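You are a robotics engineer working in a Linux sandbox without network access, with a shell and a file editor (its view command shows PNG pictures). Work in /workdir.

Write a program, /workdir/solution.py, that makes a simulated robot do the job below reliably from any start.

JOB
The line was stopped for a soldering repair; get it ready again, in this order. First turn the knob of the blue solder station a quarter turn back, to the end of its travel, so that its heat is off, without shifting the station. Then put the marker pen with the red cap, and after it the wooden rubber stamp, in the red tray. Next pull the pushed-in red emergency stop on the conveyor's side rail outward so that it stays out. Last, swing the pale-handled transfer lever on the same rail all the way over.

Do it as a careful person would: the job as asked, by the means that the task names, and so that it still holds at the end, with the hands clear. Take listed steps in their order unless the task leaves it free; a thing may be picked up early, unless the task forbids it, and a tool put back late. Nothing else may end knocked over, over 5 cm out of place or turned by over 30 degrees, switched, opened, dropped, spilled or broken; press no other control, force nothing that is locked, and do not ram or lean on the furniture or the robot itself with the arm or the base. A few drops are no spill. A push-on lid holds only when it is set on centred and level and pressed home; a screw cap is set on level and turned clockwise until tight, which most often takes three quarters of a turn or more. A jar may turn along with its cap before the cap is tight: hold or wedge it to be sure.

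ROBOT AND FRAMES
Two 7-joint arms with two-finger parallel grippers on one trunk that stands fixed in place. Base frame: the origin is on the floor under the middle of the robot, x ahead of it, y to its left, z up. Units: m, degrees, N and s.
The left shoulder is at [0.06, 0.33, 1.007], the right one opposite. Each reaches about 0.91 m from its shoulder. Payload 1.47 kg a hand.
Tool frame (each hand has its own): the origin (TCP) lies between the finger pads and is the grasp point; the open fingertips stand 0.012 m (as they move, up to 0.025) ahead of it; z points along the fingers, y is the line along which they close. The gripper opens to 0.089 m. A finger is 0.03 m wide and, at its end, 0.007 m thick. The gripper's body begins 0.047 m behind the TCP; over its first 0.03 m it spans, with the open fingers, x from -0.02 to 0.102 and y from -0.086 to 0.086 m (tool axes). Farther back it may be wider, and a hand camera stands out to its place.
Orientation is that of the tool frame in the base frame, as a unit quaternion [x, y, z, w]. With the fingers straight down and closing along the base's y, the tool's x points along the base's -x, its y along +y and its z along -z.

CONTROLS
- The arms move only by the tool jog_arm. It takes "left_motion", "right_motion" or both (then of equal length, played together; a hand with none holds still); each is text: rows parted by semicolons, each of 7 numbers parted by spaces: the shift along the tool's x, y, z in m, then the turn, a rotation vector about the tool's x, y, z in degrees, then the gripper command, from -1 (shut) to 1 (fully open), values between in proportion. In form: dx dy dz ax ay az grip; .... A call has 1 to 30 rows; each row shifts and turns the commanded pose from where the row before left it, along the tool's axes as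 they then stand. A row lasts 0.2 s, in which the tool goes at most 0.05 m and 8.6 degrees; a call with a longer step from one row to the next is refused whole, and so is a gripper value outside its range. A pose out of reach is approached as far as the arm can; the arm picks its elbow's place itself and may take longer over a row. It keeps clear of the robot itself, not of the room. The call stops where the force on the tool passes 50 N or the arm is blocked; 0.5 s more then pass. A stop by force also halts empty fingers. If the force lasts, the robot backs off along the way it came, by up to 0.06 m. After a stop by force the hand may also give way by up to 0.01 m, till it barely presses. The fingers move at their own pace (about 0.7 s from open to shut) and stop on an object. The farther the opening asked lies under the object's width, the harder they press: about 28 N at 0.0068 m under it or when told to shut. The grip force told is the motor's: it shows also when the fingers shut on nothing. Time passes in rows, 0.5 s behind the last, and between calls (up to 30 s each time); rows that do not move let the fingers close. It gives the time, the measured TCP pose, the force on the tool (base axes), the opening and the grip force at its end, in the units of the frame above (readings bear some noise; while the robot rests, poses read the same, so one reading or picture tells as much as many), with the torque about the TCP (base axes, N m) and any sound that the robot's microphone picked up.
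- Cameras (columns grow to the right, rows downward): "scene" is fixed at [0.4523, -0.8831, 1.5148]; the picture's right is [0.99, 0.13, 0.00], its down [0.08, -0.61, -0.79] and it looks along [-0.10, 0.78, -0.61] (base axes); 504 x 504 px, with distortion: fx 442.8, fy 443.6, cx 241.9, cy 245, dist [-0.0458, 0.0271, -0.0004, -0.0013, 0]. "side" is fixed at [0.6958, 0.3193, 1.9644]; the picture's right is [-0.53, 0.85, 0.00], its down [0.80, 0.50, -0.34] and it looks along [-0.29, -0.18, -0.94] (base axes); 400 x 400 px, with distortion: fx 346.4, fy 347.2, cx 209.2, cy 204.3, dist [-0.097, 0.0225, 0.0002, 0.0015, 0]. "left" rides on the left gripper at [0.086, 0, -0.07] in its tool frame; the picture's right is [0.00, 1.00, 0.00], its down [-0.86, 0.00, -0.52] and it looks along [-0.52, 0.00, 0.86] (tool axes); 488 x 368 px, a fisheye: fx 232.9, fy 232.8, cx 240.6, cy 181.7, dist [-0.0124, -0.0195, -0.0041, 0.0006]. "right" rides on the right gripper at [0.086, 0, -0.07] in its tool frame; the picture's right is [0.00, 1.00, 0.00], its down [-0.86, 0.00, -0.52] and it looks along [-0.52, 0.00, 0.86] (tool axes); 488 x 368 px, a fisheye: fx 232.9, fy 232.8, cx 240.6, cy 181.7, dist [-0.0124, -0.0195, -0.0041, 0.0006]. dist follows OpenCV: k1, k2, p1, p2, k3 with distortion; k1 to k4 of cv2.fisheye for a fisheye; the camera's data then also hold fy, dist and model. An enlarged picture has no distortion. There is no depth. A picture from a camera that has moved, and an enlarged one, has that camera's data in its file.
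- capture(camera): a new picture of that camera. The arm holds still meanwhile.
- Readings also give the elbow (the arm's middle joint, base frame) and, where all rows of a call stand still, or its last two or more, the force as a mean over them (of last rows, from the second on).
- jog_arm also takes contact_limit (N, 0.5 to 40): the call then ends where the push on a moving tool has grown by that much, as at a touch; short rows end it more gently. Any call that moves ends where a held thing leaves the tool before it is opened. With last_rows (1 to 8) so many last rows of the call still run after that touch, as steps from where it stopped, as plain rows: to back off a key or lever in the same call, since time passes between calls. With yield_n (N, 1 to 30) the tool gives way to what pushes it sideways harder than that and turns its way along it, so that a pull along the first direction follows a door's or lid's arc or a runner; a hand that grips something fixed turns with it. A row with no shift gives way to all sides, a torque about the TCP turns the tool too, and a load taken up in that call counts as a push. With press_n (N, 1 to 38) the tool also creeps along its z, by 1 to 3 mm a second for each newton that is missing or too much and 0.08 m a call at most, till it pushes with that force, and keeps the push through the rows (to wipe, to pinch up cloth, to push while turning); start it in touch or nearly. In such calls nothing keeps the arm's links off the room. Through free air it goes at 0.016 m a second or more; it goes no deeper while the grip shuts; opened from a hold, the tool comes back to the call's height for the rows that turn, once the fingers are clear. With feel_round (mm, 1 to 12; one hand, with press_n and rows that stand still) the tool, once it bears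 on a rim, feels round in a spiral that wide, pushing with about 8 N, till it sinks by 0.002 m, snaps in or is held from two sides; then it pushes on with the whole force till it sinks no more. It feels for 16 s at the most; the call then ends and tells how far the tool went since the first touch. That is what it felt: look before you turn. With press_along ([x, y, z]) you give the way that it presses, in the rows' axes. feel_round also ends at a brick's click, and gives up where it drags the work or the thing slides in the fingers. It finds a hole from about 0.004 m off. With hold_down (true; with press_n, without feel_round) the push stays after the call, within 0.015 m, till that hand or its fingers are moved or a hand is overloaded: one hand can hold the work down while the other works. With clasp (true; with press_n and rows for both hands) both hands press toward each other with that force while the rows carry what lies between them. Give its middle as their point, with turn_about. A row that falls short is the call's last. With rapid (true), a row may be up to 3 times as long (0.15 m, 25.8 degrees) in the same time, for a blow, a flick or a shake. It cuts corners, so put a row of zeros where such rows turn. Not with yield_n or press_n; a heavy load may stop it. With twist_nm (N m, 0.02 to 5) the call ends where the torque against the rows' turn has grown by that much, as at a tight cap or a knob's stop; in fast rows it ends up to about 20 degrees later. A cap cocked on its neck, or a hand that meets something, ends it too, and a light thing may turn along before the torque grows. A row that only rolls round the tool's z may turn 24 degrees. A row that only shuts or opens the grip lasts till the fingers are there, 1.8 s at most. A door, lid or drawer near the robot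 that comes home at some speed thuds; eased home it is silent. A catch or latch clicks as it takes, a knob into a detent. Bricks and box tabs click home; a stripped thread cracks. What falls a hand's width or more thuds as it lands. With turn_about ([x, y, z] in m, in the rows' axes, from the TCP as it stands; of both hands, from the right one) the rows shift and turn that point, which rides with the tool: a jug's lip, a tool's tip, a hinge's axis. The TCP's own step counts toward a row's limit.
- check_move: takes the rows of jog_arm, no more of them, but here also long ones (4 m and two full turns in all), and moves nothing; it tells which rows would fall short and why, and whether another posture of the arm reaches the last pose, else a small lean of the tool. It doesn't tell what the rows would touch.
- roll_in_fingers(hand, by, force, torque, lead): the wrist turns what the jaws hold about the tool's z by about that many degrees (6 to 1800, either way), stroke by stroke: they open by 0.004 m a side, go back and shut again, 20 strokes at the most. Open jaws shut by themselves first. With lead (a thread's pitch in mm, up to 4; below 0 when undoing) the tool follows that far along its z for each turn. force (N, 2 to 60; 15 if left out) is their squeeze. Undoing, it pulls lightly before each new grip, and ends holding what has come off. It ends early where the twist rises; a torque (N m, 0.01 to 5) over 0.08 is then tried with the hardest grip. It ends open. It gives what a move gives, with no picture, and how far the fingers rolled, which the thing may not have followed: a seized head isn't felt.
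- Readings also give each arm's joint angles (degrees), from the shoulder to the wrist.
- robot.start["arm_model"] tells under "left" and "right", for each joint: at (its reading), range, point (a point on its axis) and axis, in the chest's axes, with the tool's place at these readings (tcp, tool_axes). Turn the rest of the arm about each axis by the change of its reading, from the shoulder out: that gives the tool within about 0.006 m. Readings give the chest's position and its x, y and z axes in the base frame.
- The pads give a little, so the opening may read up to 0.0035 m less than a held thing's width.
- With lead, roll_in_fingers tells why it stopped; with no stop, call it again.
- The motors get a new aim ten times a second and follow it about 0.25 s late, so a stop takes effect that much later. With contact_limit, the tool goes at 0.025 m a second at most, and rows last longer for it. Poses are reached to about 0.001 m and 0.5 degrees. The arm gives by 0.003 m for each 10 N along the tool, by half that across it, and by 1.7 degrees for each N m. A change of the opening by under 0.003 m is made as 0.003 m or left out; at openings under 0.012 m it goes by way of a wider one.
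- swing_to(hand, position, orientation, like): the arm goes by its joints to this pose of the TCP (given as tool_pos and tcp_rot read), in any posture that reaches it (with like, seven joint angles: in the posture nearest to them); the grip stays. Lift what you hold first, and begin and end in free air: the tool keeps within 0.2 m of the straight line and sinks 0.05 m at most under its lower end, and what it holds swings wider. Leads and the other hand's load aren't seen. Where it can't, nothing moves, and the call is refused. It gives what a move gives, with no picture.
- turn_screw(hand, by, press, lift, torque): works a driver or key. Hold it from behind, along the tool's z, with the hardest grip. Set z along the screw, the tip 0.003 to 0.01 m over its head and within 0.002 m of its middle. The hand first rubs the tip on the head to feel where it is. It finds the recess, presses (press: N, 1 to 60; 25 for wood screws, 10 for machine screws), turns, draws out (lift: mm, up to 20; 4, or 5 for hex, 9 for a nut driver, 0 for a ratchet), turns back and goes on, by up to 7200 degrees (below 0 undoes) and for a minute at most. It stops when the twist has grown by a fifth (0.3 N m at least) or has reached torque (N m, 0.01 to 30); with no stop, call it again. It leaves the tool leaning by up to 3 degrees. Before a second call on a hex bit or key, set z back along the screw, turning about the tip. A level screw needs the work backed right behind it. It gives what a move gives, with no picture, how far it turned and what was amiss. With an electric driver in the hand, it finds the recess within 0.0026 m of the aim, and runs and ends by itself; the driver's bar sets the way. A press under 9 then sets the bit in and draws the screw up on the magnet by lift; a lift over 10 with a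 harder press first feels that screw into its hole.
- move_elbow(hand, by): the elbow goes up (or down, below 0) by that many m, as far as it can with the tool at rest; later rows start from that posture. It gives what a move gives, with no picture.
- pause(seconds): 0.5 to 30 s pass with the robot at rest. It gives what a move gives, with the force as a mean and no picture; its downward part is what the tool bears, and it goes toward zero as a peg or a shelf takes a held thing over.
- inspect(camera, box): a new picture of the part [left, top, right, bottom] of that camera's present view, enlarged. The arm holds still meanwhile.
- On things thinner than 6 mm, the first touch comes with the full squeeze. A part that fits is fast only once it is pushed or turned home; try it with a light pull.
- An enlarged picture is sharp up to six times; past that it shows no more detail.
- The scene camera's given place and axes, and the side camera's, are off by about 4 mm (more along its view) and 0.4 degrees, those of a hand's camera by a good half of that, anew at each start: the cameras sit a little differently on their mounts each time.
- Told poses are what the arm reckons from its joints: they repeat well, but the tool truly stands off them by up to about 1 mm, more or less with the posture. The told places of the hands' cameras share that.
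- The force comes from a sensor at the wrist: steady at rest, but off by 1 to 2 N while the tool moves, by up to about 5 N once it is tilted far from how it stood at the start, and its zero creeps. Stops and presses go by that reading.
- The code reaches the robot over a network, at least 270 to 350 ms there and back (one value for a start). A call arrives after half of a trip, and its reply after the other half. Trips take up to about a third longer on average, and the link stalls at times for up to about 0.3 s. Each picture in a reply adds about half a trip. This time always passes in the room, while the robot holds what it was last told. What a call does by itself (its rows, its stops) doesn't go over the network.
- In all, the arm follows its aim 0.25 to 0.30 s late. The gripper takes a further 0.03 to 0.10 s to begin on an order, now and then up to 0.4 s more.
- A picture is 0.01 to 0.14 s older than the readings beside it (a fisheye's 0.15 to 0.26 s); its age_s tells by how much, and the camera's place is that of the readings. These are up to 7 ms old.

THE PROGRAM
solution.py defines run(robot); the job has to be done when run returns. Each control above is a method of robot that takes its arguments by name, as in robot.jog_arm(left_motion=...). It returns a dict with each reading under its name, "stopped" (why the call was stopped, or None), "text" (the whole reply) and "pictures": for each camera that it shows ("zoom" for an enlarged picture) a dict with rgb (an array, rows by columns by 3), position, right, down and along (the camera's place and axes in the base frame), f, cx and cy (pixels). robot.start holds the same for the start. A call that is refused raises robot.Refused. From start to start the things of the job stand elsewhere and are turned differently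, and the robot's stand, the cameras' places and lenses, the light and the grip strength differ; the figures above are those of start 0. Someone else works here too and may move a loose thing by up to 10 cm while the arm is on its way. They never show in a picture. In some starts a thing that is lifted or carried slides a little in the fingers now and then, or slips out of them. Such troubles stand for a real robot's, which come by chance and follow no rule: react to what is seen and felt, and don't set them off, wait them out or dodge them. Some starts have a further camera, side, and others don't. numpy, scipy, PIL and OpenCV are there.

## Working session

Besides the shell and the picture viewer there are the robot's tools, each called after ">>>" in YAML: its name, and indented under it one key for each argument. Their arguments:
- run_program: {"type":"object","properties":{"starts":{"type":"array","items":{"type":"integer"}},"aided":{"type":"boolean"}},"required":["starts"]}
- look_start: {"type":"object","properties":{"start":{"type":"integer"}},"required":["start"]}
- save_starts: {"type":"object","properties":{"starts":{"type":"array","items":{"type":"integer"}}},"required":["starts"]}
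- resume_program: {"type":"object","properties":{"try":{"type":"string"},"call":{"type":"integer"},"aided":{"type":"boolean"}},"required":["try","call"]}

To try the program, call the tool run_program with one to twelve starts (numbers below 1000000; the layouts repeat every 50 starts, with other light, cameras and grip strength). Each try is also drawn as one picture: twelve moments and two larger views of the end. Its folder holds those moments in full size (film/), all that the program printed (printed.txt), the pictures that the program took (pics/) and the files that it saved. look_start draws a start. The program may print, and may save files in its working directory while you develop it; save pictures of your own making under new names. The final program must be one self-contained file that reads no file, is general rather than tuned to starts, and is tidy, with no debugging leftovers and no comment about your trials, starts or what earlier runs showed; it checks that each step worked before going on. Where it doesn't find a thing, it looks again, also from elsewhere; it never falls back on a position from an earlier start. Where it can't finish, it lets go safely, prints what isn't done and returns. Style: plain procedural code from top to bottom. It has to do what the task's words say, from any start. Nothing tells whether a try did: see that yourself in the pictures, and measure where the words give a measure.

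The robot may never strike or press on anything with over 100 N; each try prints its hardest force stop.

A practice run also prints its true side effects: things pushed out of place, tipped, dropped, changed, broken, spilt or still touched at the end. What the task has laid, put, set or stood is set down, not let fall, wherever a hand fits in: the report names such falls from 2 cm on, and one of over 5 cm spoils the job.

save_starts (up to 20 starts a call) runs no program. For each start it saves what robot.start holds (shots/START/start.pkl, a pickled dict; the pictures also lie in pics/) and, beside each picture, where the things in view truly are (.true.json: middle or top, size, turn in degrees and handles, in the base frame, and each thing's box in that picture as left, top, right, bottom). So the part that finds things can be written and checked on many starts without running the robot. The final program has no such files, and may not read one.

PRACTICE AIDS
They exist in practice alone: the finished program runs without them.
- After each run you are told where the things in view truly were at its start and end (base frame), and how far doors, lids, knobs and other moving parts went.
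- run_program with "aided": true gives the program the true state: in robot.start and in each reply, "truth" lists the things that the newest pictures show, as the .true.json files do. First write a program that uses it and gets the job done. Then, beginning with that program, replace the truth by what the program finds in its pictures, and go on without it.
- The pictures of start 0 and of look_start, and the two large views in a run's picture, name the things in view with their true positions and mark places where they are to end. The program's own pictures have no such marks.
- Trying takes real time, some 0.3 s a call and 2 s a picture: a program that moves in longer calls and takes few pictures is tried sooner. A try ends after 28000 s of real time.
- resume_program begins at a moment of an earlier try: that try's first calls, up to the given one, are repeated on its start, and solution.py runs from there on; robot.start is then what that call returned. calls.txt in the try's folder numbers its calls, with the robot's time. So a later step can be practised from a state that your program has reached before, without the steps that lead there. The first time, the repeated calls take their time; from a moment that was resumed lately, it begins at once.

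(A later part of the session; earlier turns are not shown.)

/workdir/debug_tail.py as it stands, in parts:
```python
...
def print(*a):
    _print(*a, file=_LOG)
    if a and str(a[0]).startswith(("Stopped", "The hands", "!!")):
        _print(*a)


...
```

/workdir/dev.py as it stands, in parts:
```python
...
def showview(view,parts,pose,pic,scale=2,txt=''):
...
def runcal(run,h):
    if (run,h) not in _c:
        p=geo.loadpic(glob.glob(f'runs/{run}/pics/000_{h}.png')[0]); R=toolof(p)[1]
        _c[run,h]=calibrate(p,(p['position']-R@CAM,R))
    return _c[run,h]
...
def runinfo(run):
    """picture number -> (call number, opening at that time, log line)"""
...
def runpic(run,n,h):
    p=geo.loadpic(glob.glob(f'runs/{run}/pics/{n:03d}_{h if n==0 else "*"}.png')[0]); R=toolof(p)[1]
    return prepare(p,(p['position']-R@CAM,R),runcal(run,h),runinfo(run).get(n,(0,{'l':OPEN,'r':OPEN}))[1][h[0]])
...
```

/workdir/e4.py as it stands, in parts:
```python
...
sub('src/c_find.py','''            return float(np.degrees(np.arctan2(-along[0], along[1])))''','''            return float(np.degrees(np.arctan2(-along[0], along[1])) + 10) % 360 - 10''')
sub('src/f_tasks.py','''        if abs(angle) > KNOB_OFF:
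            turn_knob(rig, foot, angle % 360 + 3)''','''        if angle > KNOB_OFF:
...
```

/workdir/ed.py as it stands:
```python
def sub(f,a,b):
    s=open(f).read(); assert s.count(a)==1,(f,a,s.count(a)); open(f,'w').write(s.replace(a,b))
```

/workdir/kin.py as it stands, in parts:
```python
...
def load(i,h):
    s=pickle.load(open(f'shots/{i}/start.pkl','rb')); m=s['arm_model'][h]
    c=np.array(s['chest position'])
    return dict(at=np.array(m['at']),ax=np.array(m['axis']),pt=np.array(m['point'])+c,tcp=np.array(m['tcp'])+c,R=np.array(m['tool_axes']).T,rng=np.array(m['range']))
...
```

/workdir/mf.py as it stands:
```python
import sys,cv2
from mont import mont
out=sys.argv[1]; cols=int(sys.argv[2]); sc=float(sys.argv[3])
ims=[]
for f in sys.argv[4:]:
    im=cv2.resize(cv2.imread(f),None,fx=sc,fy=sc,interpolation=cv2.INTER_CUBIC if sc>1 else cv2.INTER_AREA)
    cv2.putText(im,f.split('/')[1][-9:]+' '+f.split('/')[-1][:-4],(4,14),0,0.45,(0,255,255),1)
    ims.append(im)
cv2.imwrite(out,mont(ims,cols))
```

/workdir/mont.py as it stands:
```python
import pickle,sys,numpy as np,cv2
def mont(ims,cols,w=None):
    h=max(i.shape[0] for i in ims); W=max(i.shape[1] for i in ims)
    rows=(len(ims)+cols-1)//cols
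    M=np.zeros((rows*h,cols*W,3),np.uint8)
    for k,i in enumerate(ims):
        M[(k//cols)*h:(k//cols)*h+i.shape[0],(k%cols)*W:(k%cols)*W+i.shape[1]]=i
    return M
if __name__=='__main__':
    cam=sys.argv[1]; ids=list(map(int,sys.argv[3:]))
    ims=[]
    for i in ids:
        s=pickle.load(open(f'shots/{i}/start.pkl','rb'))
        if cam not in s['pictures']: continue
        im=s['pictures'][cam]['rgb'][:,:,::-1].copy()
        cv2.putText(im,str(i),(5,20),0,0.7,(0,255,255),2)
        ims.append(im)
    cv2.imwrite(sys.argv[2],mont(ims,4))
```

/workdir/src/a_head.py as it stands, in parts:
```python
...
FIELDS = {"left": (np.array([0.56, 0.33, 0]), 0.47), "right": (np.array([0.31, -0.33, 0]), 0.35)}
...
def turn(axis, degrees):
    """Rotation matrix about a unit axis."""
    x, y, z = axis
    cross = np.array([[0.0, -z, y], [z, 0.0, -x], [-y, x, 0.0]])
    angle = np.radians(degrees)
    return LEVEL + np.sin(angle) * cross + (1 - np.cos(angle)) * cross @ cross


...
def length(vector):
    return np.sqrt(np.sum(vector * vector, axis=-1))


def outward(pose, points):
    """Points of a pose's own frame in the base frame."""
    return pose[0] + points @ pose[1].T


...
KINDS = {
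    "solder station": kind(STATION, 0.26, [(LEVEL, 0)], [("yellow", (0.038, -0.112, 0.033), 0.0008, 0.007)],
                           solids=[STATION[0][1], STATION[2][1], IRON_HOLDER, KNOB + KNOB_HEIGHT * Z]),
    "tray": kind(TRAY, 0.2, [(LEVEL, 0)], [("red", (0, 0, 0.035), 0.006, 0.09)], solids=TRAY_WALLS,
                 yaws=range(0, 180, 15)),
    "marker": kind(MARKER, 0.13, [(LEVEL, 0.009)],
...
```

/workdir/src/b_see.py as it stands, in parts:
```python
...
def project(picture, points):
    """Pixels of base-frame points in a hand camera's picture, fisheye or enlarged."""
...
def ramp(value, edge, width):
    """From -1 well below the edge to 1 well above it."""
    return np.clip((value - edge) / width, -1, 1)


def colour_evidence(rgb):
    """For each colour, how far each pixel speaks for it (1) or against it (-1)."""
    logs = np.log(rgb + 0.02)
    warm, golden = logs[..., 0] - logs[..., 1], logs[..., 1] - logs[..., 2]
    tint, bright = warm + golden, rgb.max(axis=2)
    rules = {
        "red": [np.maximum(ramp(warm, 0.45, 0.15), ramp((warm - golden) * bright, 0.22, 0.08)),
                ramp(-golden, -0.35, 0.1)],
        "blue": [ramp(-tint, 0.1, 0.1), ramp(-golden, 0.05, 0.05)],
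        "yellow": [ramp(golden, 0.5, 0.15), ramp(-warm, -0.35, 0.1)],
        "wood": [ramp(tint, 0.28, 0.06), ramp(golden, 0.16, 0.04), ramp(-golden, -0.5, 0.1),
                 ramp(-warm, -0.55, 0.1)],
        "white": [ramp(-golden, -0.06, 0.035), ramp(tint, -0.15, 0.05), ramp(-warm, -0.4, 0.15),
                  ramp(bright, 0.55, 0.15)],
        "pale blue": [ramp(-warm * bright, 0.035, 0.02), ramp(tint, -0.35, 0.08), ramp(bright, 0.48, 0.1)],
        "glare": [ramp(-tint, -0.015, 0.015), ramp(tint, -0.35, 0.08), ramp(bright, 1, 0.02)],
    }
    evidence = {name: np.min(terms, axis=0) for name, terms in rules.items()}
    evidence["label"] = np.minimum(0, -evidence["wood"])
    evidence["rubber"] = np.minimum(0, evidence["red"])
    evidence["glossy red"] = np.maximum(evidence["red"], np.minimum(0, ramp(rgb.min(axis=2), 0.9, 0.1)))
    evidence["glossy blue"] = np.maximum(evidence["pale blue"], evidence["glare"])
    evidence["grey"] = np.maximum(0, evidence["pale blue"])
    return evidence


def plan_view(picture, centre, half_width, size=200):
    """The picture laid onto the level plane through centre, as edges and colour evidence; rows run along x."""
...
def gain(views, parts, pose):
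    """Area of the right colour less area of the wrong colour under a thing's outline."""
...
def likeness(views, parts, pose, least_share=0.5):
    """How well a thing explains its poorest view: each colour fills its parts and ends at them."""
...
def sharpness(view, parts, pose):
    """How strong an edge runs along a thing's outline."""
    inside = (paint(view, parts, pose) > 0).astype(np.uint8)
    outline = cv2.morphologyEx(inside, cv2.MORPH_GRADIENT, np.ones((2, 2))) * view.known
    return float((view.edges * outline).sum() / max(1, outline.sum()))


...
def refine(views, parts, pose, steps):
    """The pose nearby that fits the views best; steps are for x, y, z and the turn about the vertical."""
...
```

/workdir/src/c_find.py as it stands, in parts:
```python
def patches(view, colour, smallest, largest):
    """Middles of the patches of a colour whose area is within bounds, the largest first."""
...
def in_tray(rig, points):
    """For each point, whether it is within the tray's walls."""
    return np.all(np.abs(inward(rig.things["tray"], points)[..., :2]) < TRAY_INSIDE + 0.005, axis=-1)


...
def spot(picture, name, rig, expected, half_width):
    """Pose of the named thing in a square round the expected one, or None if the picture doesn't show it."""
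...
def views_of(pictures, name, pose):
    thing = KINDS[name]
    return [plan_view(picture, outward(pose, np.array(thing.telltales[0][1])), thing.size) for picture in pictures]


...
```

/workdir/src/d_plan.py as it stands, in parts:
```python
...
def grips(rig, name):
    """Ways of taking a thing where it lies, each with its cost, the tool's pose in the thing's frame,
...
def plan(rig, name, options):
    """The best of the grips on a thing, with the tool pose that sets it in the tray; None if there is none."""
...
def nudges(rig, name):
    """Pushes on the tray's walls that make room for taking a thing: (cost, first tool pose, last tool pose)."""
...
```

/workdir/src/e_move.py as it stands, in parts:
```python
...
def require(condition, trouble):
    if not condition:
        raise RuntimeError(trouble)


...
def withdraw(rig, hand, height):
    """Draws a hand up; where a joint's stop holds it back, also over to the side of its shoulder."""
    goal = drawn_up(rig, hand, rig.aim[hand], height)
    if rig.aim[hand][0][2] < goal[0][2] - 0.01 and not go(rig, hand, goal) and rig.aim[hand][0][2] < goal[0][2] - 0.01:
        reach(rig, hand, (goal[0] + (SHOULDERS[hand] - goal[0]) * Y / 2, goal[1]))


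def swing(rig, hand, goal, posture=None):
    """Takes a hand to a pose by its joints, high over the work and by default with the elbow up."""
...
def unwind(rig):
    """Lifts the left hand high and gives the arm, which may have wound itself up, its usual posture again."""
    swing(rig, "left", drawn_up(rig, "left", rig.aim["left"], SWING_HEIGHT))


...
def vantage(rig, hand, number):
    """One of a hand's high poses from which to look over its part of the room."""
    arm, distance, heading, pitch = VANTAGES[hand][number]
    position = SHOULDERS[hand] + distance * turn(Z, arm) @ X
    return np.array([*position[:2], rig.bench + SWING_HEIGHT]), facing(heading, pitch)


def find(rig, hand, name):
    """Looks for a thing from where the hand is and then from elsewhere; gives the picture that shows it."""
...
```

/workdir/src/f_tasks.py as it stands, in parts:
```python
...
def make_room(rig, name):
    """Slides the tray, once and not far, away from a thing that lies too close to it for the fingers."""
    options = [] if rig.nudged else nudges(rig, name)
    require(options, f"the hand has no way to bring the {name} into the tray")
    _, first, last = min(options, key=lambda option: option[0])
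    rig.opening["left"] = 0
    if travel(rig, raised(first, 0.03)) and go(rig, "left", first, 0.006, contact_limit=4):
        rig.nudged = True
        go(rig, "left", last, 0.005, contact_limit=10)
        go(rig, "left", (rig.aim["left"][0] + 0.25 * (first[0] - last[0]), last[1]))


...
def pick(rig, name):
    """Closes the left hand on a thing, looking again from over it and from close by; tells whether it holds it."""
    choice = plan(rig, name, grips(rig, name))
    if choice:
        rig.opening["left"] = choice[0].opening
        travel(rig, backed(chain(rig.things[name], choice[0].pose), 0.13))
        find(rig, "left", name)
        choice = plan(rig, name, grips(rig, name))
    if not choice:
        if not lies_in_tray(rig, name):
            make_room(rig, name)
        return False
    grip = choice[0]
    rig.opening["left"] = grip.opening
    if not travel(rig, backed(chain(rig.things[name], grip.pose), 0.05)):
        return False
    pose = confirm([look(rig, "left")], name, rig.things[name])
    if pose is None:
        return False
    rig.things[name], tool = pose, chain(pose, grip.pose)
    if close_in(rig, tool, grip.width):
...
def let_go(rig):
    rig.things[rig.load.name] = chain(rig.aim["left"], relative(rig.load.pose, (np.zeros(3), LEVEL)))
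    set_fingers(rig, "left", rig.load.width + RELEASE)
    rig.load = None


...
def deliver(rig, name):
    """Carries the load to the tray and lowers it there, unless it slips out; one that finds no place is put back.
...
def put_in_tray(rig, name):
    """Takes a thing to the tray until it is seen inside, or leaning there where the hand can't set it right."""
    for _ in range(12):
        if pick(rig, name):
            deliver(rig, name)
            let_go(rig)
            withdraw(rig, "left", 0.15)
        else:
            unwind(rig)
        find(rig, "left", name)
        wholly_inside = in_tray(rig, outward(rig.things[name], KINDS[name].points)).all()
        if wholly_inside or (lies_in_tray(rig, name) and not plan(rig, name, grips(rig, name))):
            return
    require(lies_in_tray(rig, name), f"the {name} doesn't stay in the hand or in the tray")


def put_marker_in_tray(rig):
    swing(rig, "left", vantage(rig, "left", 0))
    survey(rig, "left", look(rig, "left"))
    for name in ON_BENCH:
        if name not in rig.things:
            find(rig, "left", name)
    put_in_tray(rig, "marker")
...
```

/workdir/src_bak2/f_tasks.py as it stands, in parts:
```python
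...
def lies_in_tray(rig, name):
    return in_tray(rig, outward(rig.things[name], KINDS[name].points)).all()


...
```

```bash
cd /workdir && grep -n "spot\|confirm" runs/016_start115/log.txt | head -20 | cut -c1-200; python mf.py v/a.png 3 1.0 runs/016_start115/pics/002_left.png runs/016_start115/pics/030_left.png runs/016_start115/pics/033_left.png runs/016_start115/pics/035_left.png runs/016_start115/pics/042_left.png runs/016_start115/pics/048_left.png
```

```text
4:       spot solder station [0.4415 0.4779 0.765 ] yaw 0.0 err [ 2.5 -0.1] like 0.77
5:       spot tray [0.7249 0.1485 0.765 ] yaw 113.0 err [ 1.9 -0.5] like 0.96
6:       spot marker [0.3691 0.1766 0.774 ] yaw -84.5 err [ 1.1 -2.4] like 0.90
7:       spot stamp [ 0.6753 -0.1545  0.7805] yaw -84.5 LYING err [ 253.3 -191.5] like 0.75
11:       spot solder station [0.4393 0.4765 0.765 ] yaw 1.0 err [ 0.3 -1.5] like 0.82
12:       confirm marker [0.3692 0.1781 0.774 ] yaw -83.6 err [ 1.2 -0.9] like 0.87
13:       confirm stamp None like 0.00
14:       spot stamp None
39:       confirm tray [0.7238 0.1513 0.7662] yaw 113.0 err [0.8 2.3] like 0.97
40:       confirm marker [0.3697 0.1797 0.7752] yaw -84.0 err [1.7 0.7] like 0.92
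41:       confirm stamp None like 0.40
42:       spot stamp [ 0.804  -0.1416  0.7962] yaw -166.5 LYING err [ 382.  -178.6] like 0.55
46:       spot marker [0.3698 0.1794 0.7752] yaw -84.5 err [1.8 0.4] like 0.91
50:       confirm marker [0.3693 0.1799 0.7752] yaw -84.5 err [1.3 0.9] like 0.89
59:       confirm tray [0.7225 0.1481 0.7652] yaw 113.0 err [-0.5 -0.9] like 0.91
66:       confirm tray [0.7228 0.1489 0.7652] yaw 113.2 err [-0.2 -0.1] like 0.97
67:       spot marker [0.7105 0.1454 0.7782] yaw -47.0 err [-0.5  4.4] like 0.79
```

View /workdir/v/a.png

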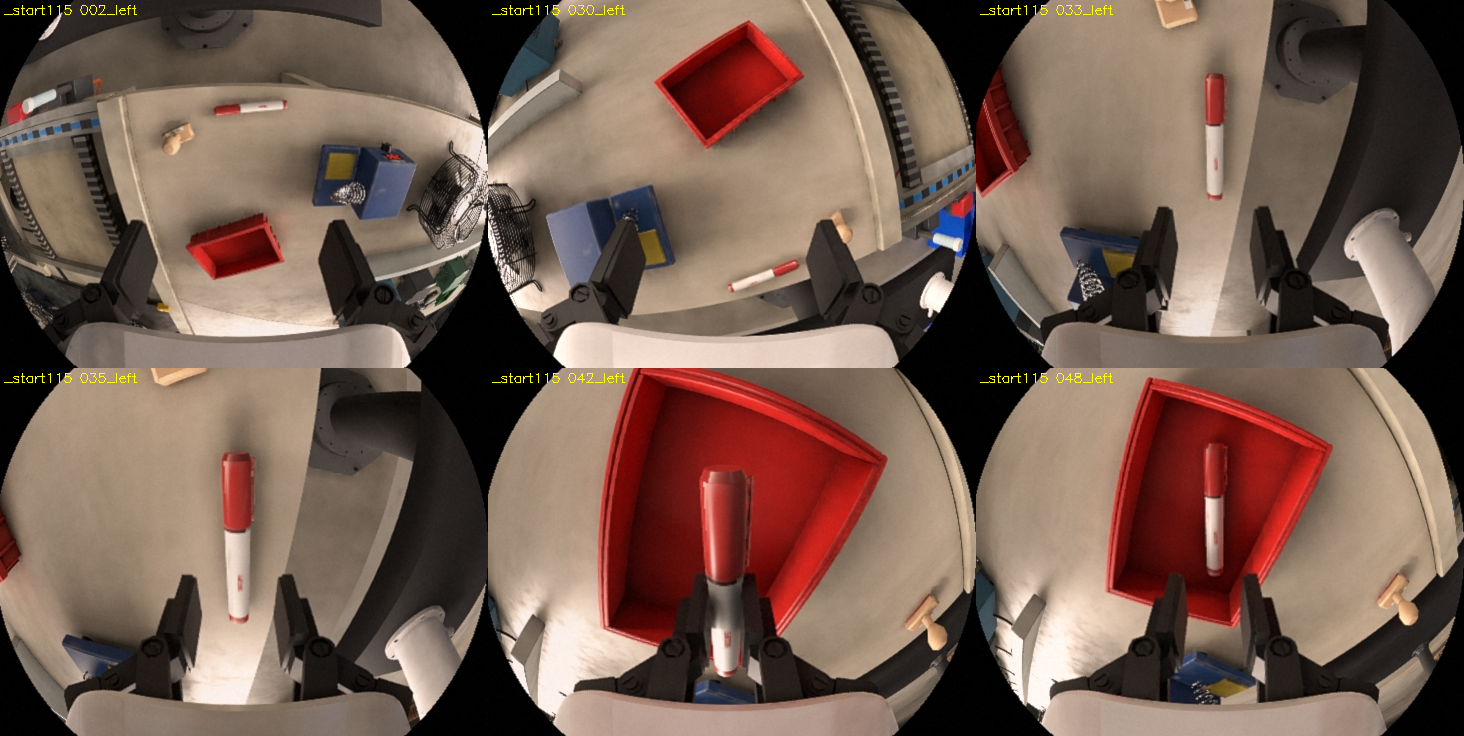

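```bash
cd /workdir && cat dev.py | head -120; ls *.py; ls shots | tr '\n' ' '
```

```text
import glob,sys
src=''.join(open(f).read() for f in sorted(glob.glob('/workdir/src/[a-f]_*.py')))
exec(compile(src,'src','exec'))
import geo,pickle,time
from mont import mont
np.set_printoptions(precision=4,suppress=True,linewidth=170)
def showview(view,parts,pose,pic,scale=2,txt=''):
    o=(np.arange(view.size)-(view.size-1)/2)*view.step
    c,r=project(pic,view.centre+o[:,None,None]*X+o[None,:,None]*Y)
    im=cv2.remap(pic['rgb'],c.astype(np.float32),r.astype(np.float32),cv2.INTER_LINEAR)[:,:,::-1].copy()
    ev=cv2.cvtColor(((view.evidence[[p for p in parts if len(p)==2][-1][0]]+1)*127).astype(np.uint8),cv2.COLOR_GRAY2BGR)
    out=[]
    for a in (im,ev):
        a=cv2.resize(a,None,fx=scale,fy=scale,interpolation=cv2.INTER_NEAREST)
        if pose is not None:
            l=cv2.resize(paint(view,parts,pose),None,fx=scale,fy=scale,interpolation=cv2.INTER_NEAREST)
            for k in range(1,len(parts)+1):
                cs,_=cv2.findContours((l==k).astype(np.uint8),cv2.RETR_LIST,cv2.CHAIN_APPROX_NONE); cv2.drawContours(a,cs,-1,(0,255,0),1)
        out.append(a)
    out=np.hstack(out); cv2.putText(out,txt,(3,12),0,0.42,(0,255,255),1)
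    return out
def tool(s,h): return np.array(s[h+'_tool_pos']),Rotation.from_quat(s[h+'_tcp_rot']).as_matrix()
_c={}
def cal(i,h):
    if (i,h) not in _c: s=geo.start(i); _c[i,h]=calibrate(s['pictures'][h],tool(s,h))
    return _c[i,h]
def startpic(i,h):
    s=geo.start(i); return prepare(s['pictures'][h],tool(s,h),cal(i,h),OPEN)
def toolof(pic):
    A=np.array([pic['right'],pic['down'],pic['along']]); B=np.array([[0,1,0],[-0.855,0,-0.518],[-0.518,0,0.855]])
    return (None,A.T@B)
def runcal(run,h):
    if (run,h) not in _c:
        p=geo.loadpic(glob.glob(f'runs/{run}/pics/000_{h}.png')[0]); R=toolof(p)[1]
        _c[run,h]=calibrate(p,(p['position']-R@CAM,R))
    return _c[run,h]
def _cam():
    s=geo.start(1);p,R=tool(s,'left'); return R.T@(s['pictures']['left']['position']-p)
CAM=_cam()
import re,os
def runinfo(run):
    """picture number -> (call number, opening at that time, log line)"""
    d=f'runs/{run}'
    ns=sorted({int(os.path.basename(f)[:3]) for f in glob.glob(d+'/pics/*.png')})[1:]
    w={'l':OPEN,'r':OPEN}; out={0:(0,dict(w))}
    for l in open(d+'/log.txt' if os.path.exists(d+'/log.txt') else d+'/printed.txt'):
        m=re.match(r'\s*(\d+) t\s*[\d.]+ ([lr]) .* w(0\.\d+) ',l)
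        if m: w[m[2]]=float(m[3])
        m=re.match(r'\s*(\d+) (capture|inspect) ',l)
        if m and ns: out[ns.pop(0)]=(int(m[1]),dict(w))
    return out
def runpic(run,n,h):
    p=geo.loadpic(glob.glob(f'runs/{run}/pics/{n:03d}_{h if n==0 else "*"}.png')[0]); R=toolof(p)[1]
    return prepare(p,(p['position']-R@CAM,R),runcal(run,h),runinfo(run).get(n,(0,{'l':OPEN,'r':OPEN}))[1][h[0]])
def callpic(run,call,h):
    return runpic(run,[n for n,v in runinfo(run).items() if v[0]==call][0],h)
def truepose(T,name):
    if name=='solder station': return np.array(T['solder station heat knob']['pivot'])-0.028*Z,np.eye(3)
    if name=='tray': t=T['red reject tray']; return np.array([*t.get('top',t.get('centre'))[:2],0.765]),turn(Z,t['yaw'])
    if name=='marker': t=T['marker pen']; return np.array(t['centre']),turn(Z,t['yaw'])
    if name=='stamp': t=T['rubber stamp']; return np.array([*t['centre'][:2],0.765]),turn(Z,t['yaw'])
    if name=='emergency stop': return np.array(T[name]['centre'])+0.011*Z,turn(Z,90)
    if name=='lever': return np.array(T['transfer lever']['pivot']),np.eye(3)
c1.py
c2.py
c3.py
c4.py
c5.py
c6.py
c7.py
debug_tail.py
dev.py
e1.py
e2.py
e3.py
e4.py
ed.py
explore2.py
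geo.py
k2.py
k3.py
k4.py
k5.py
k6.py
k7.py
k8.py
k9.py
kin.py
lib1.py
m1.py
m2.py
mf.py
mont.py
p1.py
p2.py
p3.py
q1.py
q2.py
q3.py
q4.py
q5.py
q6.py
q7.py
q8.py
s1.py
s2.py
s3.py
s4.py
s5.py
s6.py
s7.py
sl.py
solution.py
stress_base.py
stress_tail.py
summ.py
t1.py
t2.py
t3.py
t4.py
t5.py
t6.py
t7.py
t8.py
t9.py
0 1 10 11 12 13 14 15 16 17 18 19 2 3 4 5 6 7 8 9 
```

```bash
cd /workdir && cat > w1.py <<'E'
from dev import *
import sys
run='016_start115'
ims=[]
for n in (2,30,42,48):
    p=runpic(run,n,'left')
    ev=colour_evidence(p['balanced'])['wood']
    logs=np.log(p['balanced']+0.02); warm=logs[...,0]-logs[...,1]; golden=logs[...,1]-logs[...,2]
    a=np.clip(p['balanced']*150,0,255).astype(np.uint8)[:,:,::-1]
    b=cv2.cvtColor(((ev*p['free']+1)*127).astype(np.uint8),cv2.COLOR_GRAY2BGR)
    c=cv2.applyColorMap(np.clip((warm+golden)/0.7*255,0,255).astype(np.uint8),cv2.COLORMAP_JET)
    ims.append(np.hstack([a,b,c]))
print(runcal(run,'left').white)
cv2.imwrite('v/a.png',np.vstack(ims[:3]))
E
python w1.py
```

```text
[1.     0.903  0.8485]
```

View /workdir/v/a.png

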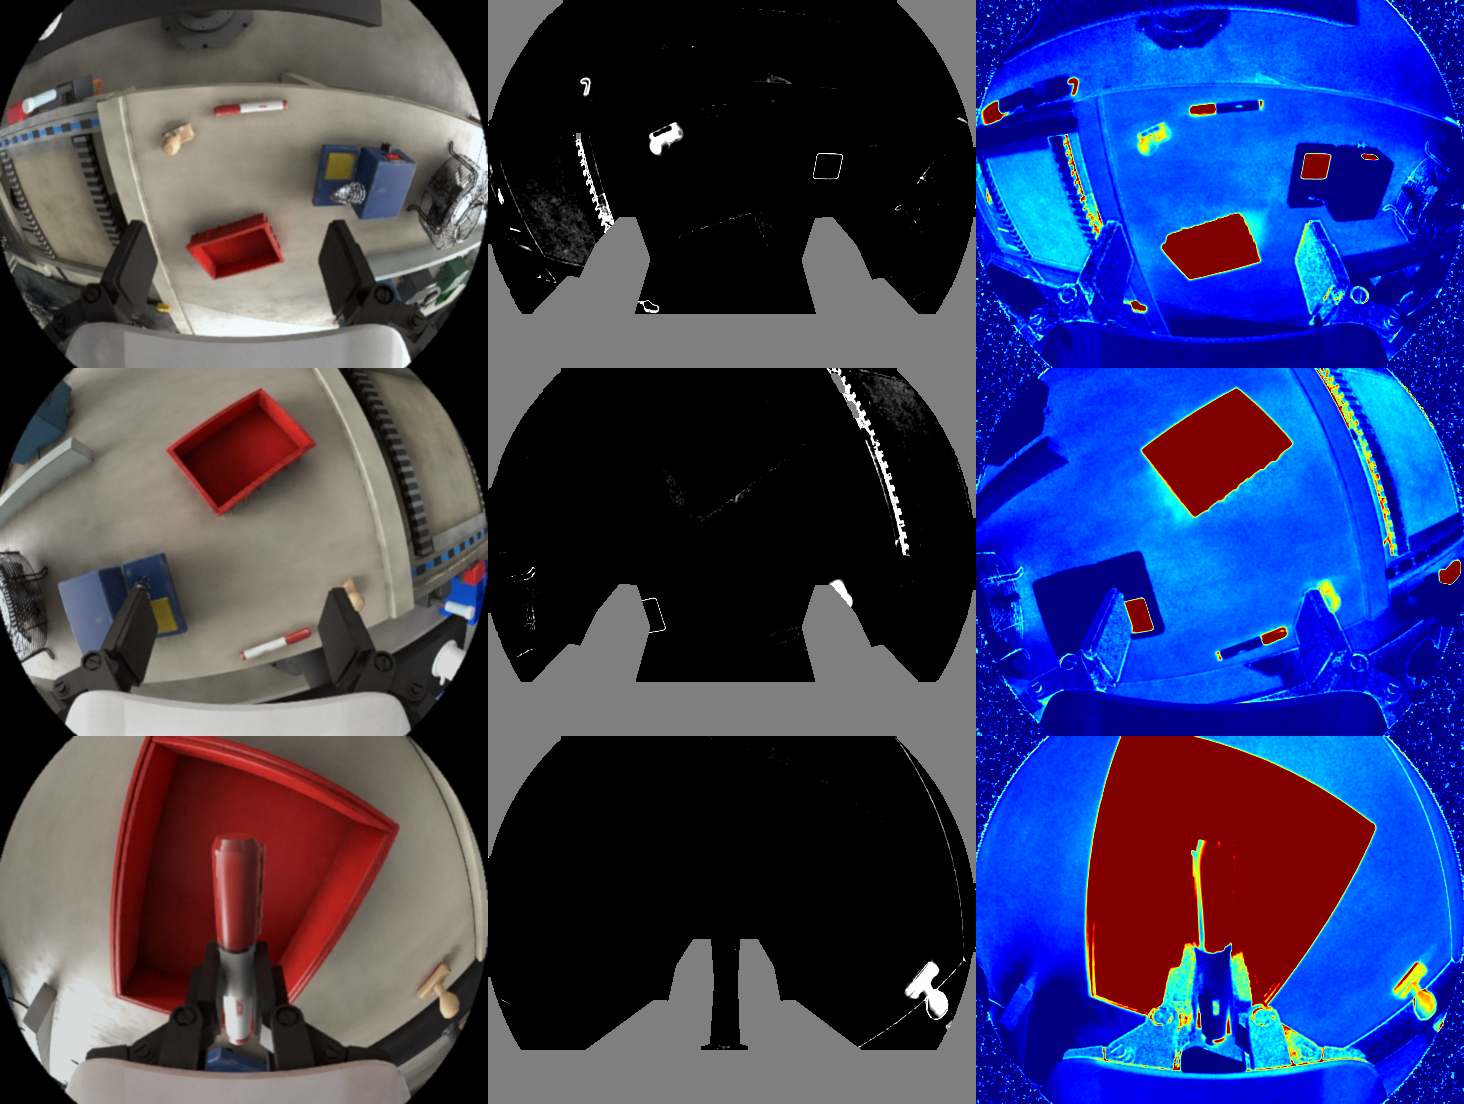

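```bash
cd /workdir && cat > w2.py <<'E'
from dev import *
run='016_start115'
p=runpic(run,2,'left')
rig=SimpleNamespace(bench=0.765,things={})
name='stamp'; thing=KINDS[name]
middle,half=FIELDS['left']; expected=(middle,LEVEL)
height = rig.bench + thing.rests[0][1] + thing.telltales[0][1][2]
wide = plan_view(p, np.array([*expected[0][:2], height]), half, int(half / 0.0015))
ims=[]
for colour, mid, smallest, largest in thing.telltales:
    for point in patches(wide, colour, smallest, largest):
        views=[plan_view(p,point,thing.size)]
        merit=lambda pose: gain(views,thing.parts,pose)
        best=None
        for rest,lift in thing.rests:
            ray=point-p['position']; anchor=point+ray*(0.765+lift+rest[2]@mid-point[2])/ray[2]
            g=[(anchor-turn(Z,y)@rest@mid,turn(Z,y)@rest) for y in thing.yaws]
            for q in sorted(g,key=merit)[-3:]:
                pose=refine(views,thing.parts,q,(0.008,0.008,0,8))
                mk=likeness(views,thing.parts,pose); sh=sharpness(views[0],thing.parts,pose)
                sc=merit(pose)*(mk*sh)**2
                if best is None or sc>best[0]: best=(sc,merit(pose),mk,sh,pose)
        print(point,mid,'score %.2e gain %.2e like %.2f sharp %.2f'%best[:4],best[4][0],best[4][1][2])
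        ims.append(showview(views[0],thing.parts,best[4],p,1,'%.2f'%best[2]))
cv2.imwrite('v/a.png',mont(ims,3) if 0 else np.vstack(ims))
E
python w2.py; cat s7.py | head -60
```

```text
[0.4217 0.0388 0.797 ] (0, 0, 0.032) score 4.38e-05 gain 1.22e-03 like 0.76 sharp 0.25 [0.4217 0.0348 0.765 ] [0. 0. 1.]
[ 0.6102 -0.1352  0.797 ] (0, 0, 0.032) score 1.06e-04 gain 1.42e-03 like -1.00 sharp 0.27 [ 0.6782 -0.1438  0.7805] [0. 1. 0.]
[0.4217 0.0388 0.797 ] (0, 0, 0.044) score 4.51e-05 gain 1.23e-03 like 0.76 sharp 0.25 [0.4217 0.0344 0.765 ] [0. 0. 1.]
[ 0.6102 -0.1352  0.797 ] (0, 0, 0.044) score 1.02e-04 gain 1.40e-03 like -1.00 sharp 0.27 [ 0.6768 -0.1411  0.7805] [ 0. -1.  0.]
[0.4217 0.0388 0.797 ] (0, 0, 0.056) score 4.45e-05 gain 1.23e-03 like 0.76 sharp 0.25 [0.4217 0.0345 0.765 ] [0. 0. 1.]
[ 0.6102 -0.1352  0.797 ] (0, 0, 0.056) score 1.06e-04 gain 1.42e-03 like -1.00 sharp 0.27 [ 0.677  -0.1423  0.7805] [0. 1. 0.]
from dev import *
ims=[]
for run,n,h in (('007_start4',68,'right'),('007_start4',83,'right'),('007_start0',31,'left'),('007_start0',40,'left'),('007_start0',46,'left'),('007_start0',94,'left')):
    p=runpic(run,n,h); im=(255*(p['rgb'][:,:,::-1]/255.)**0.6).astype(np.uint8); im[p['free']<1,1]=160
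    ims.append(im)
cv2.imwrite('v/a.png',mont(ims,3))
```

```bash
cd /workdir && cat debug_tail.py; ls runs | tr '\n' ' '; head -12 runs/016_start115/log.txt | cut -c1-250; ls runs/016_start115; cat q6.py | head -50
```

```text
# ======== development logging only ========
import sys as _sys
np.set_printoptions(precision=4, suppress=True, linewidth=200)
_N = [0]
_LOG = open("log.txt", "w", buffering=1)
_print = print


def print(*a):
    _print(*a, file=_LOG)
    if a and str(a[0]).startswith(("Stopped", "The hands", "!!")):
        _print(*a)


_TRUTH = {}
_NAMES = {"marker": "marker pen", "stamp": "rubber stamp", "tray": "red reject tray", "solder station": "solder station heat knob",
          "emergency stop": "emergency stop", "lever": "transfer lever"}


def _who():
    f, names = _sys._getframe(2), []
    while f and f.f_code.co_name != "run" and len(names) < 6:
        if f.f_code.co_name not in ("follow", "go", "<listcomp>", "wrapped", "<genexpr>"):
            names.append(f.f_code.co_name)
        f = f.f_back
    return "<".join(names[:3])


def _truth(reply):
    for t in reply.get("truth", []):
        _TRUTH[t["name"]] = t


def _state():
    out = []
    for n, t in _TRUTH.items():
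        key = (t.get("centre", t.get("top")), t.get("yaw"), t.get("tilt"), t.get("now"))
        if _TRUTH_OLD.get(n) != key:
            _TRUTH_OLD[n] = key
            out.append("%s=%s" % (n.split()[-1], [k for k in key if k is not None]))
    return (" TRUTH " + " ".join(out)) if out else ""


_TRUTH_OLD = {}


class _Spy:
    def __init__(self, robot):
        self._robot, self.start, self.Refused = robot, robot.start, robot.Refused
        _truth(robot.start)
        print(_state())

    def __getattr__(self, name):
        def call(**kw):
            _N[0] += 1
            try:
                r = getattr(self._robot, name)(**kw)
            except self.Refused as e:
                print(_N[0], name, "REFUSED", e, _who())
                raise
            _truth(r)
            h = kw.get("hand") or ("left" if "left_motion" in kw else "right" if "right_motion" in kw else None)
            if h and h + "_tool_pos" in r:
                rows = len(kw.get(h + "_motion", "").split(";"))
                print("%3d t%5.1f %s %s r%d %s p%s F%s w%.4f J%s%s%s%s" % (
                    _N[0], r["time_s"], h[0], name[:5], rows, _who(), r[h + "_tool_pos"], r[h + "_ft_force"], r[h + "_gripper_width"],
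                    [round(a) for a in r[h + "_joint angles"]], " STOPPED " + str(r["stopped"]) if r["stopped"] else "",
                    "".join(" " + l for l in r["text"].split("\n") if l.startswith("heard")), _state()))
            else:
                print("%3d %s %s%s" % (_N[0], name, _who(), _state()))
            return r
        return call


def _err(name, pose):
    t = _TRUTH.get(_NAMES[name])
    if pose is None:
        return "None"
    s = "%s yaw %.1f%s" % (pose[0], bearing(pose[1][:, 0]), "" if pose[1][2, 2] > 0.8 else " LYING")
    if t:
        s += " err %s" % ((pose[0] - np.array(t.get("pivot", t.get("centre", t.get("top")))))[:2] * 1000).round(1)
    return s


def _wrap(name, show):
    inner = globals()[name]

    def wrapped(*a, **k):
        r = inner(*a, **k)
        text = show(a, r)
        if text:
            print("      ", name, text)
        return r
    globals()[name] = wrapped


_wrap("spot", lambda a, r: "%s %s%s" % (a[1], _err(a[1], r), "" if r is None else " like %.2f" % likeness(views_of([a[0]], a[1], r), KINDS[a[1]].parts, r)))
_wrap("confirm", lambda a, r: "%s %s%s" % (a[1], _err(a[1], r), " like %.2f" % likeness(views_of(a[0], a[1], r or a[2]), KINDS[a[1]].parts, r or a[2], 0.3)))
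_wrap("fit_knob", lambda a, r: _err("solder station", r))
_wrap("pointer_angle", lambda a, r: str(r))
_wrap("lever_angle", lambda a, r: str(r))
_wrap("settle", lambda a, r: "" if r else "NOT ARRIVED by %s %s" % ((a[0].aim[a[1]][0] - a[3][0]) * 1000, turn_between(a[3][1], a[0].aim[a[1]][1]).round(1)))
_wrap("plan", lambda a, r: "None" if r is None else "w%.0f/%.0f tilt %.0f twist %.0f at %s in tray %s" % (r[0].width*1000, getattr(r[0],"opening",0)*1000,
    np.degrees(np.arccos(-r[1][1][2, 2])), wound("left", r[1])[1], r[1][0], inward(a[0].things["tray"], r[1][0])))


def _inhand(a, r):
    rig = a[0]
    if not rig.load or _NAMES[rig.load.name] not in _TRUTH:
        return ""
    t = _TRUTH[_NAMES[rig.load.name]]
    tool = pose_of(rig, "left")
    pose = chain(tool, relative(rig.load.pose, (np.zeros(3), LEVEL)))
    centre = outward(pose, 0.038 * Z * (rig.load.name == "stamp"))
    return "IN HAND off by (tool axes) %s yaw %.0f vs %s tilt %s" % (
        ((np.array(t["centre"]) - centre) @ tool[1] * 1000).round(1), bearing(pose[1][:, 0]), t.get("yaw"), t.get("tilt"))


_wrap("look", _inhand)
_wrap("nudges", lambda a, r: "NUDGES %d" % len(r))
_run = run


def run(robot):
    _run(_Spy(robot))
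002_start0 003_start0 004_start6 005_start0 006_start0 006_start4 007_start0 007_start4 007_start6 008_start1 008_start2 008_start3 008_start5 008_start7 008_start8 009_start10 009_start11 009_start12 009_start13 009_start14 009_start15 009_start16 009_start17 009_start18 009_start19 009_start5 009_start9 010_start10 010_start11 010_start12 010_start19 010_start5 010_start50 010_start51 010_start52 010_start53 010_start54 010_start56 010_start57 011_start0 011_start1 011_start2 011_start3 011_start4 011_start6 011_start7 011_start8 012_start0 012_start11 012_start13 012_start15 012_start2 012_start3 012_start5 012_start6 012_start7 012_start9 013_start52 013_start53 013_start55 013_start58 013_start59 013_start60 013_start61 013_start62 013_start63 013_start64 013_start65 013_start66 014_start100 014_start101 014_start102 014_start103 014_start104 014_start105 014_start106 014_start65 014_start66 014_start67 014_start68 014_start69 015_start15 015_start53 015_start54 015_start56 015_start58 015_start60 015_start62 015_start64 015_start67 015_start69 016_start107 016_start108 016_start109 016_start110 016_start111 016_start112 016_start113 016_start114 016_start115 016_start116 016_start117 016_start118  TRUTH knob=[[0.43, 0.478, 0.793], 90.0] pen=[[0.368, 0.179, 0.774], -84.0, 0] tray=[[0.723, 0.149, 0.769], 113.0] stamp=[[0.422, 0.037, 0.803], -69.0, 0] stop=[[0.3, -0.48, 0.774], 0.012] lever=[[0.288, -0.26, 0.822], 0.0]
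  1 t  5.0 r swing r1 swing p[0.3302, -0.5201, 1.065] F[-0.3, 0.1, 0.2] w0.0889 J[-34, -29, -1, 128, 0, 81, 55]
  2 capture look<find<switch_heat_off
       spot solder station [0.4415 0.4779 0.765 ] yaw 0.0 err [ 2.5 -0.1] like 0.77
       spot tray [0.7249 0.1485 0.765 ] yaw 113.0 err [ 1.9 -0.5] like 0.96
       spot marker [0.3691 0.1766 0.774 ] yaw -84.5 err [ 1.1 -2.4] like 0.90
       spot stamp [ 0.6753 -0.1545  0.7805] yaw -84.5 LYING err [ 253.3 -191.5] like 0.75
  3 t 12.9 l swing r1 swing<study_knob<switch_heat_off p[0.3473, 0.4779, 1.0649] F[0.1, -0.1, -0.1] w0.0889 J[65, 73, -141, 134, 55, 107, 99] TRUTH station=[[0.512, 0.43, 0.833], -90.0, 0]
  4 t 14.5 l jog_a r4 reach<swing<study_knob p[0.3727, 0.4778, 0.971] F[-0.2, 0.0, 0.2] w0.0889 J[68, 79, -128, 145, 67, 100, 99] TRUTH fan=[[0.57, 0.82, 0.843], 110.0, 0] impeller=[[0.57, 0.82, 0.811], -0.0]
  5 capture look<find<study_knob
       spot solder station [0.4393 0.4765 0.765 ] yaw 1.0 err [ 0.3 -1.5] like 0.82
       confirm marker [0.3692 0.1781 0.774 ] yaw -83.6 err [ 1.2 -0.9] like 0.87
calls.txt
film
film.png
log.txt
pics
printed.txt
solution.py
# end-to-end check of spot on the recorded views
from dev import *
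from multiprocessing import Pool
cv2.setNumThreads(1)
S=[s for s in pickle.load(open('set.pkl','rb')) if s['name'] in sys.argv[1:]]
def one(s):
    pic=runpic(s['run'],s['n'],'left'); name=s['name']
    rig=SimpleNamespace(bench=0.765,things={'tray':(np.array([*s['tray'][0][:2],0.765]),turn(Z,s['tray'][1]))}); c=np.array(s['truth'][0])
    f=spot(pic,name,rig,(c,turn(Z,s['truth'][1]+90)),0.22)
    if f is None: return None
    return length(outward(f,0.038*Z*(name=='stamp'))-c), abs((bearing(f[1][:,0])-s['truth'][1]+90)%180-90), abs(wrap(bearing(f[1][:,0])-s['truth'][1])), length(pic['position']-c)
if __name__=='__main__':
    t=time.time()
    with Pool(2) as p: R=p.map(one,S,chunksize=4)
    for name in sys.argv[1:]:
        r=[(s,x) for s,x in zip(S,R) if s['name']==name]; e=np.array([x for s,x in r if x])
        print(name,len(r),'none',len(r)-len(e),'err mm',(np.percentile(e[:,0],[50,90,97])*1000).round(1),'yaw',np.percentile(e[:,1],[50,90,97]).round(1),'%.2fs each'%(2*(time.time()-t)/len(S)))
        for s,x in r:
            if x and (x[0]>0.012 or x[1]>25): print('   ',s['run'],s['call'],s['truth'],'err %.0f yaw %.0f dist %.2f'%(x[0]*1000,x[1],x[3]))
```

```bash
cd /workdir && cat > w3.py <<'E'
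# set of left-hand pictures with the true stamp / marker / tray at that time
from dev import *
import ast
S=[]
for d in sorted(glob.glob('runs/01[0346]_*')):
    run=os.path.basename(d)
    if not os.path.exists(d+'/log.txt'): continue
    info=runinfo(run); bycall={v[0]:n for n,v in info.items() if n}
    T={}; held=None
    for l in open(d+'/log.txt'):
        for m in re.finditer(r'(\w+)=(\[\[.*?\], [^\]]*\])',l): T[m[1]]=ast.literal_eval(m[2])
        m=re.match(r'\s*(\d+) capture (\S*)',l)
        if m and int(m[1]) in bycall:
            n=bycall[int(m[1])]
            if os.path.exists(f'{d}/pics/{n:03d}_left.png') and 'stamp' in T:
                S.append(dict(run=run,n=n,call=int(m[1]),who=m[2],stamp=T['stamp'],pen=T.get('pen'),tray=T.get('tray')))
print(len(S)); pickle.dump(S,open('set2.pkl','wb'))
E
python w3.py && cat > w4.py <<'E'
from dev import *
from multiprocessing import Pool
cv2.setNumThreads(1)
S=pickle.load(open('set2.pkl','rb'))
def one(s):
    p=runpic(s['run'],s['n'],'left')
    ev=colour_evidence(p['balanced'])['wood']*p['free']
    c=np.array(s['stamp'][0]); 
    if c[2]>0.83: return None
    ball=c+0.05*np.array([[np.cos(a)*np.cos(b),np.sin(a)*np.cos(b),np.sin(b)] for a in np.linspace(0,6.28,16) for b in np.linspace(-1.5,1.5,7)])
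    px=np.round(np.stack(project(p,ball),-1)).astype(np.int32); m=np.zeros(ev.shape,np.uint8); cv2.fillConvexPoly(m,cv2.convexHull(px),1)
    mask=cv2.morphologyEx((ev>0).astype(np.uint8),cv2.MORPH_OPEN,np.ones((3,3)))>0
    b=p['balanced'].max(axis=2)
    a=b[mask&(m>0)]; o=b[mask&(m==0)]
    return (np.percentile(a,[3,10,50]) if len(a)>100 else None, np.histogram(o,[0,.1,.2,.25,.3,.35,.4,.5,.6,.8,1,9])[0],np.histogram(a,[0,.1,.2,.25,.3,.35,.4,.5,.6,.8,1,9])[0])
if __name__=='__main__':
    with Pool(2) as P: R=P.map(one,S,chunksize=8)
    A=np.array([r[0] for r in R if r and r[0] is not None])
    print(len(A)); print('stamp px p3/p10/p50: min',A.min(0),'p5',np.percentile(A,5,axis=0),'med',np.median(A,0))
    print('bins 0,.1,.2,.25,.3,.35,.4,.5,.6,.8,1')
    print('others',np.sum([r[1] for r in R if r],axis=0)); print('stamp',np.sum([r[2] for r in R if r],axis=0))
    w=sorted([(r[0][1],s['run'],s['n'],s['who'],r[0]) for s,r in zip(S,R) if r and r[0] is not None],key=lambda x:x[0])
    for x in w[:10]: print(x[1:])
    w=sorted([(-r[1][6:].sum(),s['run'],s['n'],s['who'],r[1]) for s,r in zip(S,R) if r],key=lambda x:x[0])
    for x in w[:12]: print(x[1:])
E
OMP_NUM_THREADS=1 python w4.py
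```

```text
600
492
stamp px p3/p10/p50: min [0.1696 0.4112 0.7461] p5 [0.4421 0.5575 0.8724] med [0.7196 0.8234 1.0492]
bins 0,.1,.2,.25,.3,.35,.4,.5,.6,.8,1
others [ 83216 158058   6815   3009   2187   1904   5259   6838  11988   3890   1724]
stamp [     1    266    273    286    584   1475   7803  18405  96341 251625 477108]
('016_start109', 61, 'look<find<put_in_tray', array([0.1696, 0.4112, 0.8543]))
('014_start105', 66, 'look<find<put_in_tray', array([0.317 , 0.4278, 0.9029]))
('016_start109', 66, 'look<pick<put_in_tray', array([0.3013, 0.4408, 0.8304]))
('013_start60', 37, 'look<pick<put_in_tray', array([0.3914, 0.4455, 0.7461]))
('010_start10', 38, 'look<pick<put_in_tray', array([0.3917, 0.4625, 0.7835]))
('013_start55', 66, 'look<find<put_in_tray', array([0.4315, 0.4902, 0.9714]))
('010_start50', 66, 'look<find<put_in_tray', array([0.4415, 0.4931, 0.9221]))
('016_start109', 64, 'look<find<pick', array([0.3584, 0.5174, 0.8722]))
('010_start51', 66, 'look<find<put_in_tray', array([0.4534, 0.5325, 0.8783]))
('016_start110', 37, 'look<pick<put_in_tray', array([0.3736, 0.5338, 0.8012]))
('014_start68', 47, 'look<find<pick', array([  0,   1,   2,  47, 121, 102, 538, 271, 791,  33,  15]))
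('014_start68', 62, 'look<find<put_in_tray', array([  0,   1,   3,   5,  14,  26, 338, 194, 701,  20,   8]))
('010_start19', 118, 'look<find<put_in_tray', array([  0,  12,  24,  31,  57,  85, 252, 234, 330,  49,  14]))
('014_start68', 56, 'look<deliver<put_in_tray', array([  0,   0,   2,   5,  12,  32, 160, 106, 486,  12,   3]))
('014_start68', 49, 'look<pick<put_in_tray', array([  0,   0,   3,  10,  20,  15,  88, 186, 381,  26,   0]))
('013_start63', 51, 'look<find<pick', array([ 26,  75,   8,   3,   4,   3,  17, 287, 155,   4,   0]))
('013_start64', 35, 'look<find<pick', array([  6,   2,  13,  10,   7,  12,  31,  87, 215,  62,   0]))
('016_start107', 33, 'look<find<pick', array([ 22,  26,   4,   0,   1,   2,  60, 264,  71,   0,   0]))
('014_start105', 35, 'look<pick<put_in_tray', array([  0,   0,   0,   0,   0,   0,   5,   9,  29, 199, 146]))
('016_start107', 36, 'look<pick<put_in_tray', array([  0,   0,   0,   0,   0,   2,  37, 189,  36, 113,   0]))
('013_start58', 51, 'look<find<pick', array([622,  72,   0,   1,  13,   8,  83, 222,  68,   0,   0]))
('010_start57', 33, 'look<find<pick', array([ 15,  24,   1,   0,   0,   0,   0,   1, 277,  77,  12]))
```

```bash
cd /workdir && cp -r src src_bak4 && cat ed.py && python - <<'E'
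from ed import sub
sub('src/b_see.py','''                 ramp(-warm, -0.55, 0.1)],''','''                 ramp(-warm, -0.55, 0.1), ramp(bright, 0.28, 0.08)],''')
sub('src/f_tasks.py','''    """Slides the tray, once and not far, away from a thing that lies too close to it for the fingers."""
    options = [] if rig.nudged else nudges(rig, name)
    require(options, f"the hand has no way to bring the {name} into the tray")
''','''    """Slides the tray, once and not far, away from a thing that lies too close to it for the fingers."""
    options = [] if rig.nudged else nudges(rig, name)
    if not options:
        return
''')
sub('src/f_tasks.py','''    if not choice:
        if not lies_in_tray(rig, name):
            make_room(rig, name)
        return False
    grip = choice[0]''','''    if not choice:
        return False
    grip = choice[0]''')
sub('src/f_tasks.py','''    """Takes a thing to the tray until it is seen inside, or leaning there where the hand can't set it right."""
    for _ in range(12):
        if pick(rig, name):
            deliver(rig, name)
            let_go(rig)
            withdraw(rig, "left", 0.15)
        else:
            unwind(rig)
        find(rig, "left", name)
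        wholly_inside = in_tray(rig, outward(rig.things[name], KINDS[name].points)).all()
        if wholly_inside or (lies_in_tray(rig, name) and not plan(rig, name, grips(rig, name))):
            return
    require(lies_in_tray(rig, name), f"the {name} doesn't stay in the hand or in the tray")
''','''    """Takes a thing to the tray until it is seen inside, or leaning there where the hand can't set it right.
    While it can't be picked up, it is now and then looked for afresh from another side."""
    for attempt in range(15):
        if pick(rig, name):
            deliver(rig, name)
            let_go(rig)
            withdraw(rig, "left", 0.15)
        elif attempt % 3 == 2:
            del rig.things[name]
            swing(rig, "left", vantage(rig, "left", attempt // 3))
        else:
            unwind(rig)
        find(rig, "left", name)
        if in_tray(rig, outward(rig.things[name], KINDS[name].points)).all():
            return
        if not plan(rig, name, grips(rig, name)):
            if lies_in_tray(rig, name):
                return
            make_room(rig, name)
    require(lies_in_tray(rig, name), f"the hand can't bring the {name} into the tray")
''')
E
cat > w5.py <<'E'
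# whole-field search on every recorded picture: wrong matches and misses
from dev import *
from multiprocessing import Pool
cv2.setNumThreads(1)
S=[s for s in pickle.load(open('set2.pkl','rb')) if 'deliver' not in s['who']]
name=sys.argv[1]; key={'stamp':'stamp','marker':'pen'}[name]
def one(s):
    pic=runpic(s['run'],s['n'],'left')
    rig=SimpleNamespace(bench=0.765,things={'tray':(np.array([*s['tray'][0][:2],0.765]),turn(Z,s['tray'][1]))}); c=np.array(s[key][0])
    f=spot(pic,name,rig,(FIELDS['left'][0],LEVEL),FIELDS['left'][1])
    u,v=project(pic,c); vis=0<u<487 and 0<v<367 and pic['free'][int(v),int(u)]>0
    if f is None: return None,vis
    return (length(outward(f,0.038*Z*(name=='stamp'))-c),f[0],likeness(views_of([pic],name,f),KINDS[name].parts,f)),vis
if __name__=='__main__':
    with Pool(2) as p: R=p.map(one,S,chunksize=4)
    print(name,len(S),'visible',sum(r[1] for r in R),'visible but none',sum(r[1] and r[0] is None for r in R))
    e=np.array([r[0][0] for r in R if r[0]]); print('err',np.percentile(e,[50,90,97])*1000)
    for s,r in zip(S,R):
        if r[0] and r[0][0]>0.03: print('  ',s['run'],s['n'],s['who'],s[key],'vis',r[1],'err %.0f'%(r[0][0]*1000),r[0][1],'%.2f'%r[0][2])
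E
export OMP_NUM_THREADS=1; time python w5.py stamp
```

```text
def sub(f,a,b):
    s=open(f).read(); assert s.count(a)==1,(f,a,s.count(a)); open(f,'w').write(s.replace(a,b))
stamp 499 visible 438 visible but none 3
err [ 2.3744  5.3742 10.9975]
   010_start5 49 look<find<put_in_tray [[0.5, 0.053, 0.803], 60.0, 0] vis False err 916 [0.0954 0.9164 0.7805] 0.54
   014_start105 48 look<find<put_in_tray [[0.5, 0.053, 0.803], 60.0, 0] vis False err 946 [0.0607 0.9251 0.795 ] 0.64
   014_start68 62 look<find<put_in_tray [[0.466, 0.238, 0.803], 134.0, 0] vis False err 829 [0.0867 1.0122 0.795 ] 0.18
real	3m5.433s
user	5m59.099s
sys	0m5.224s
```

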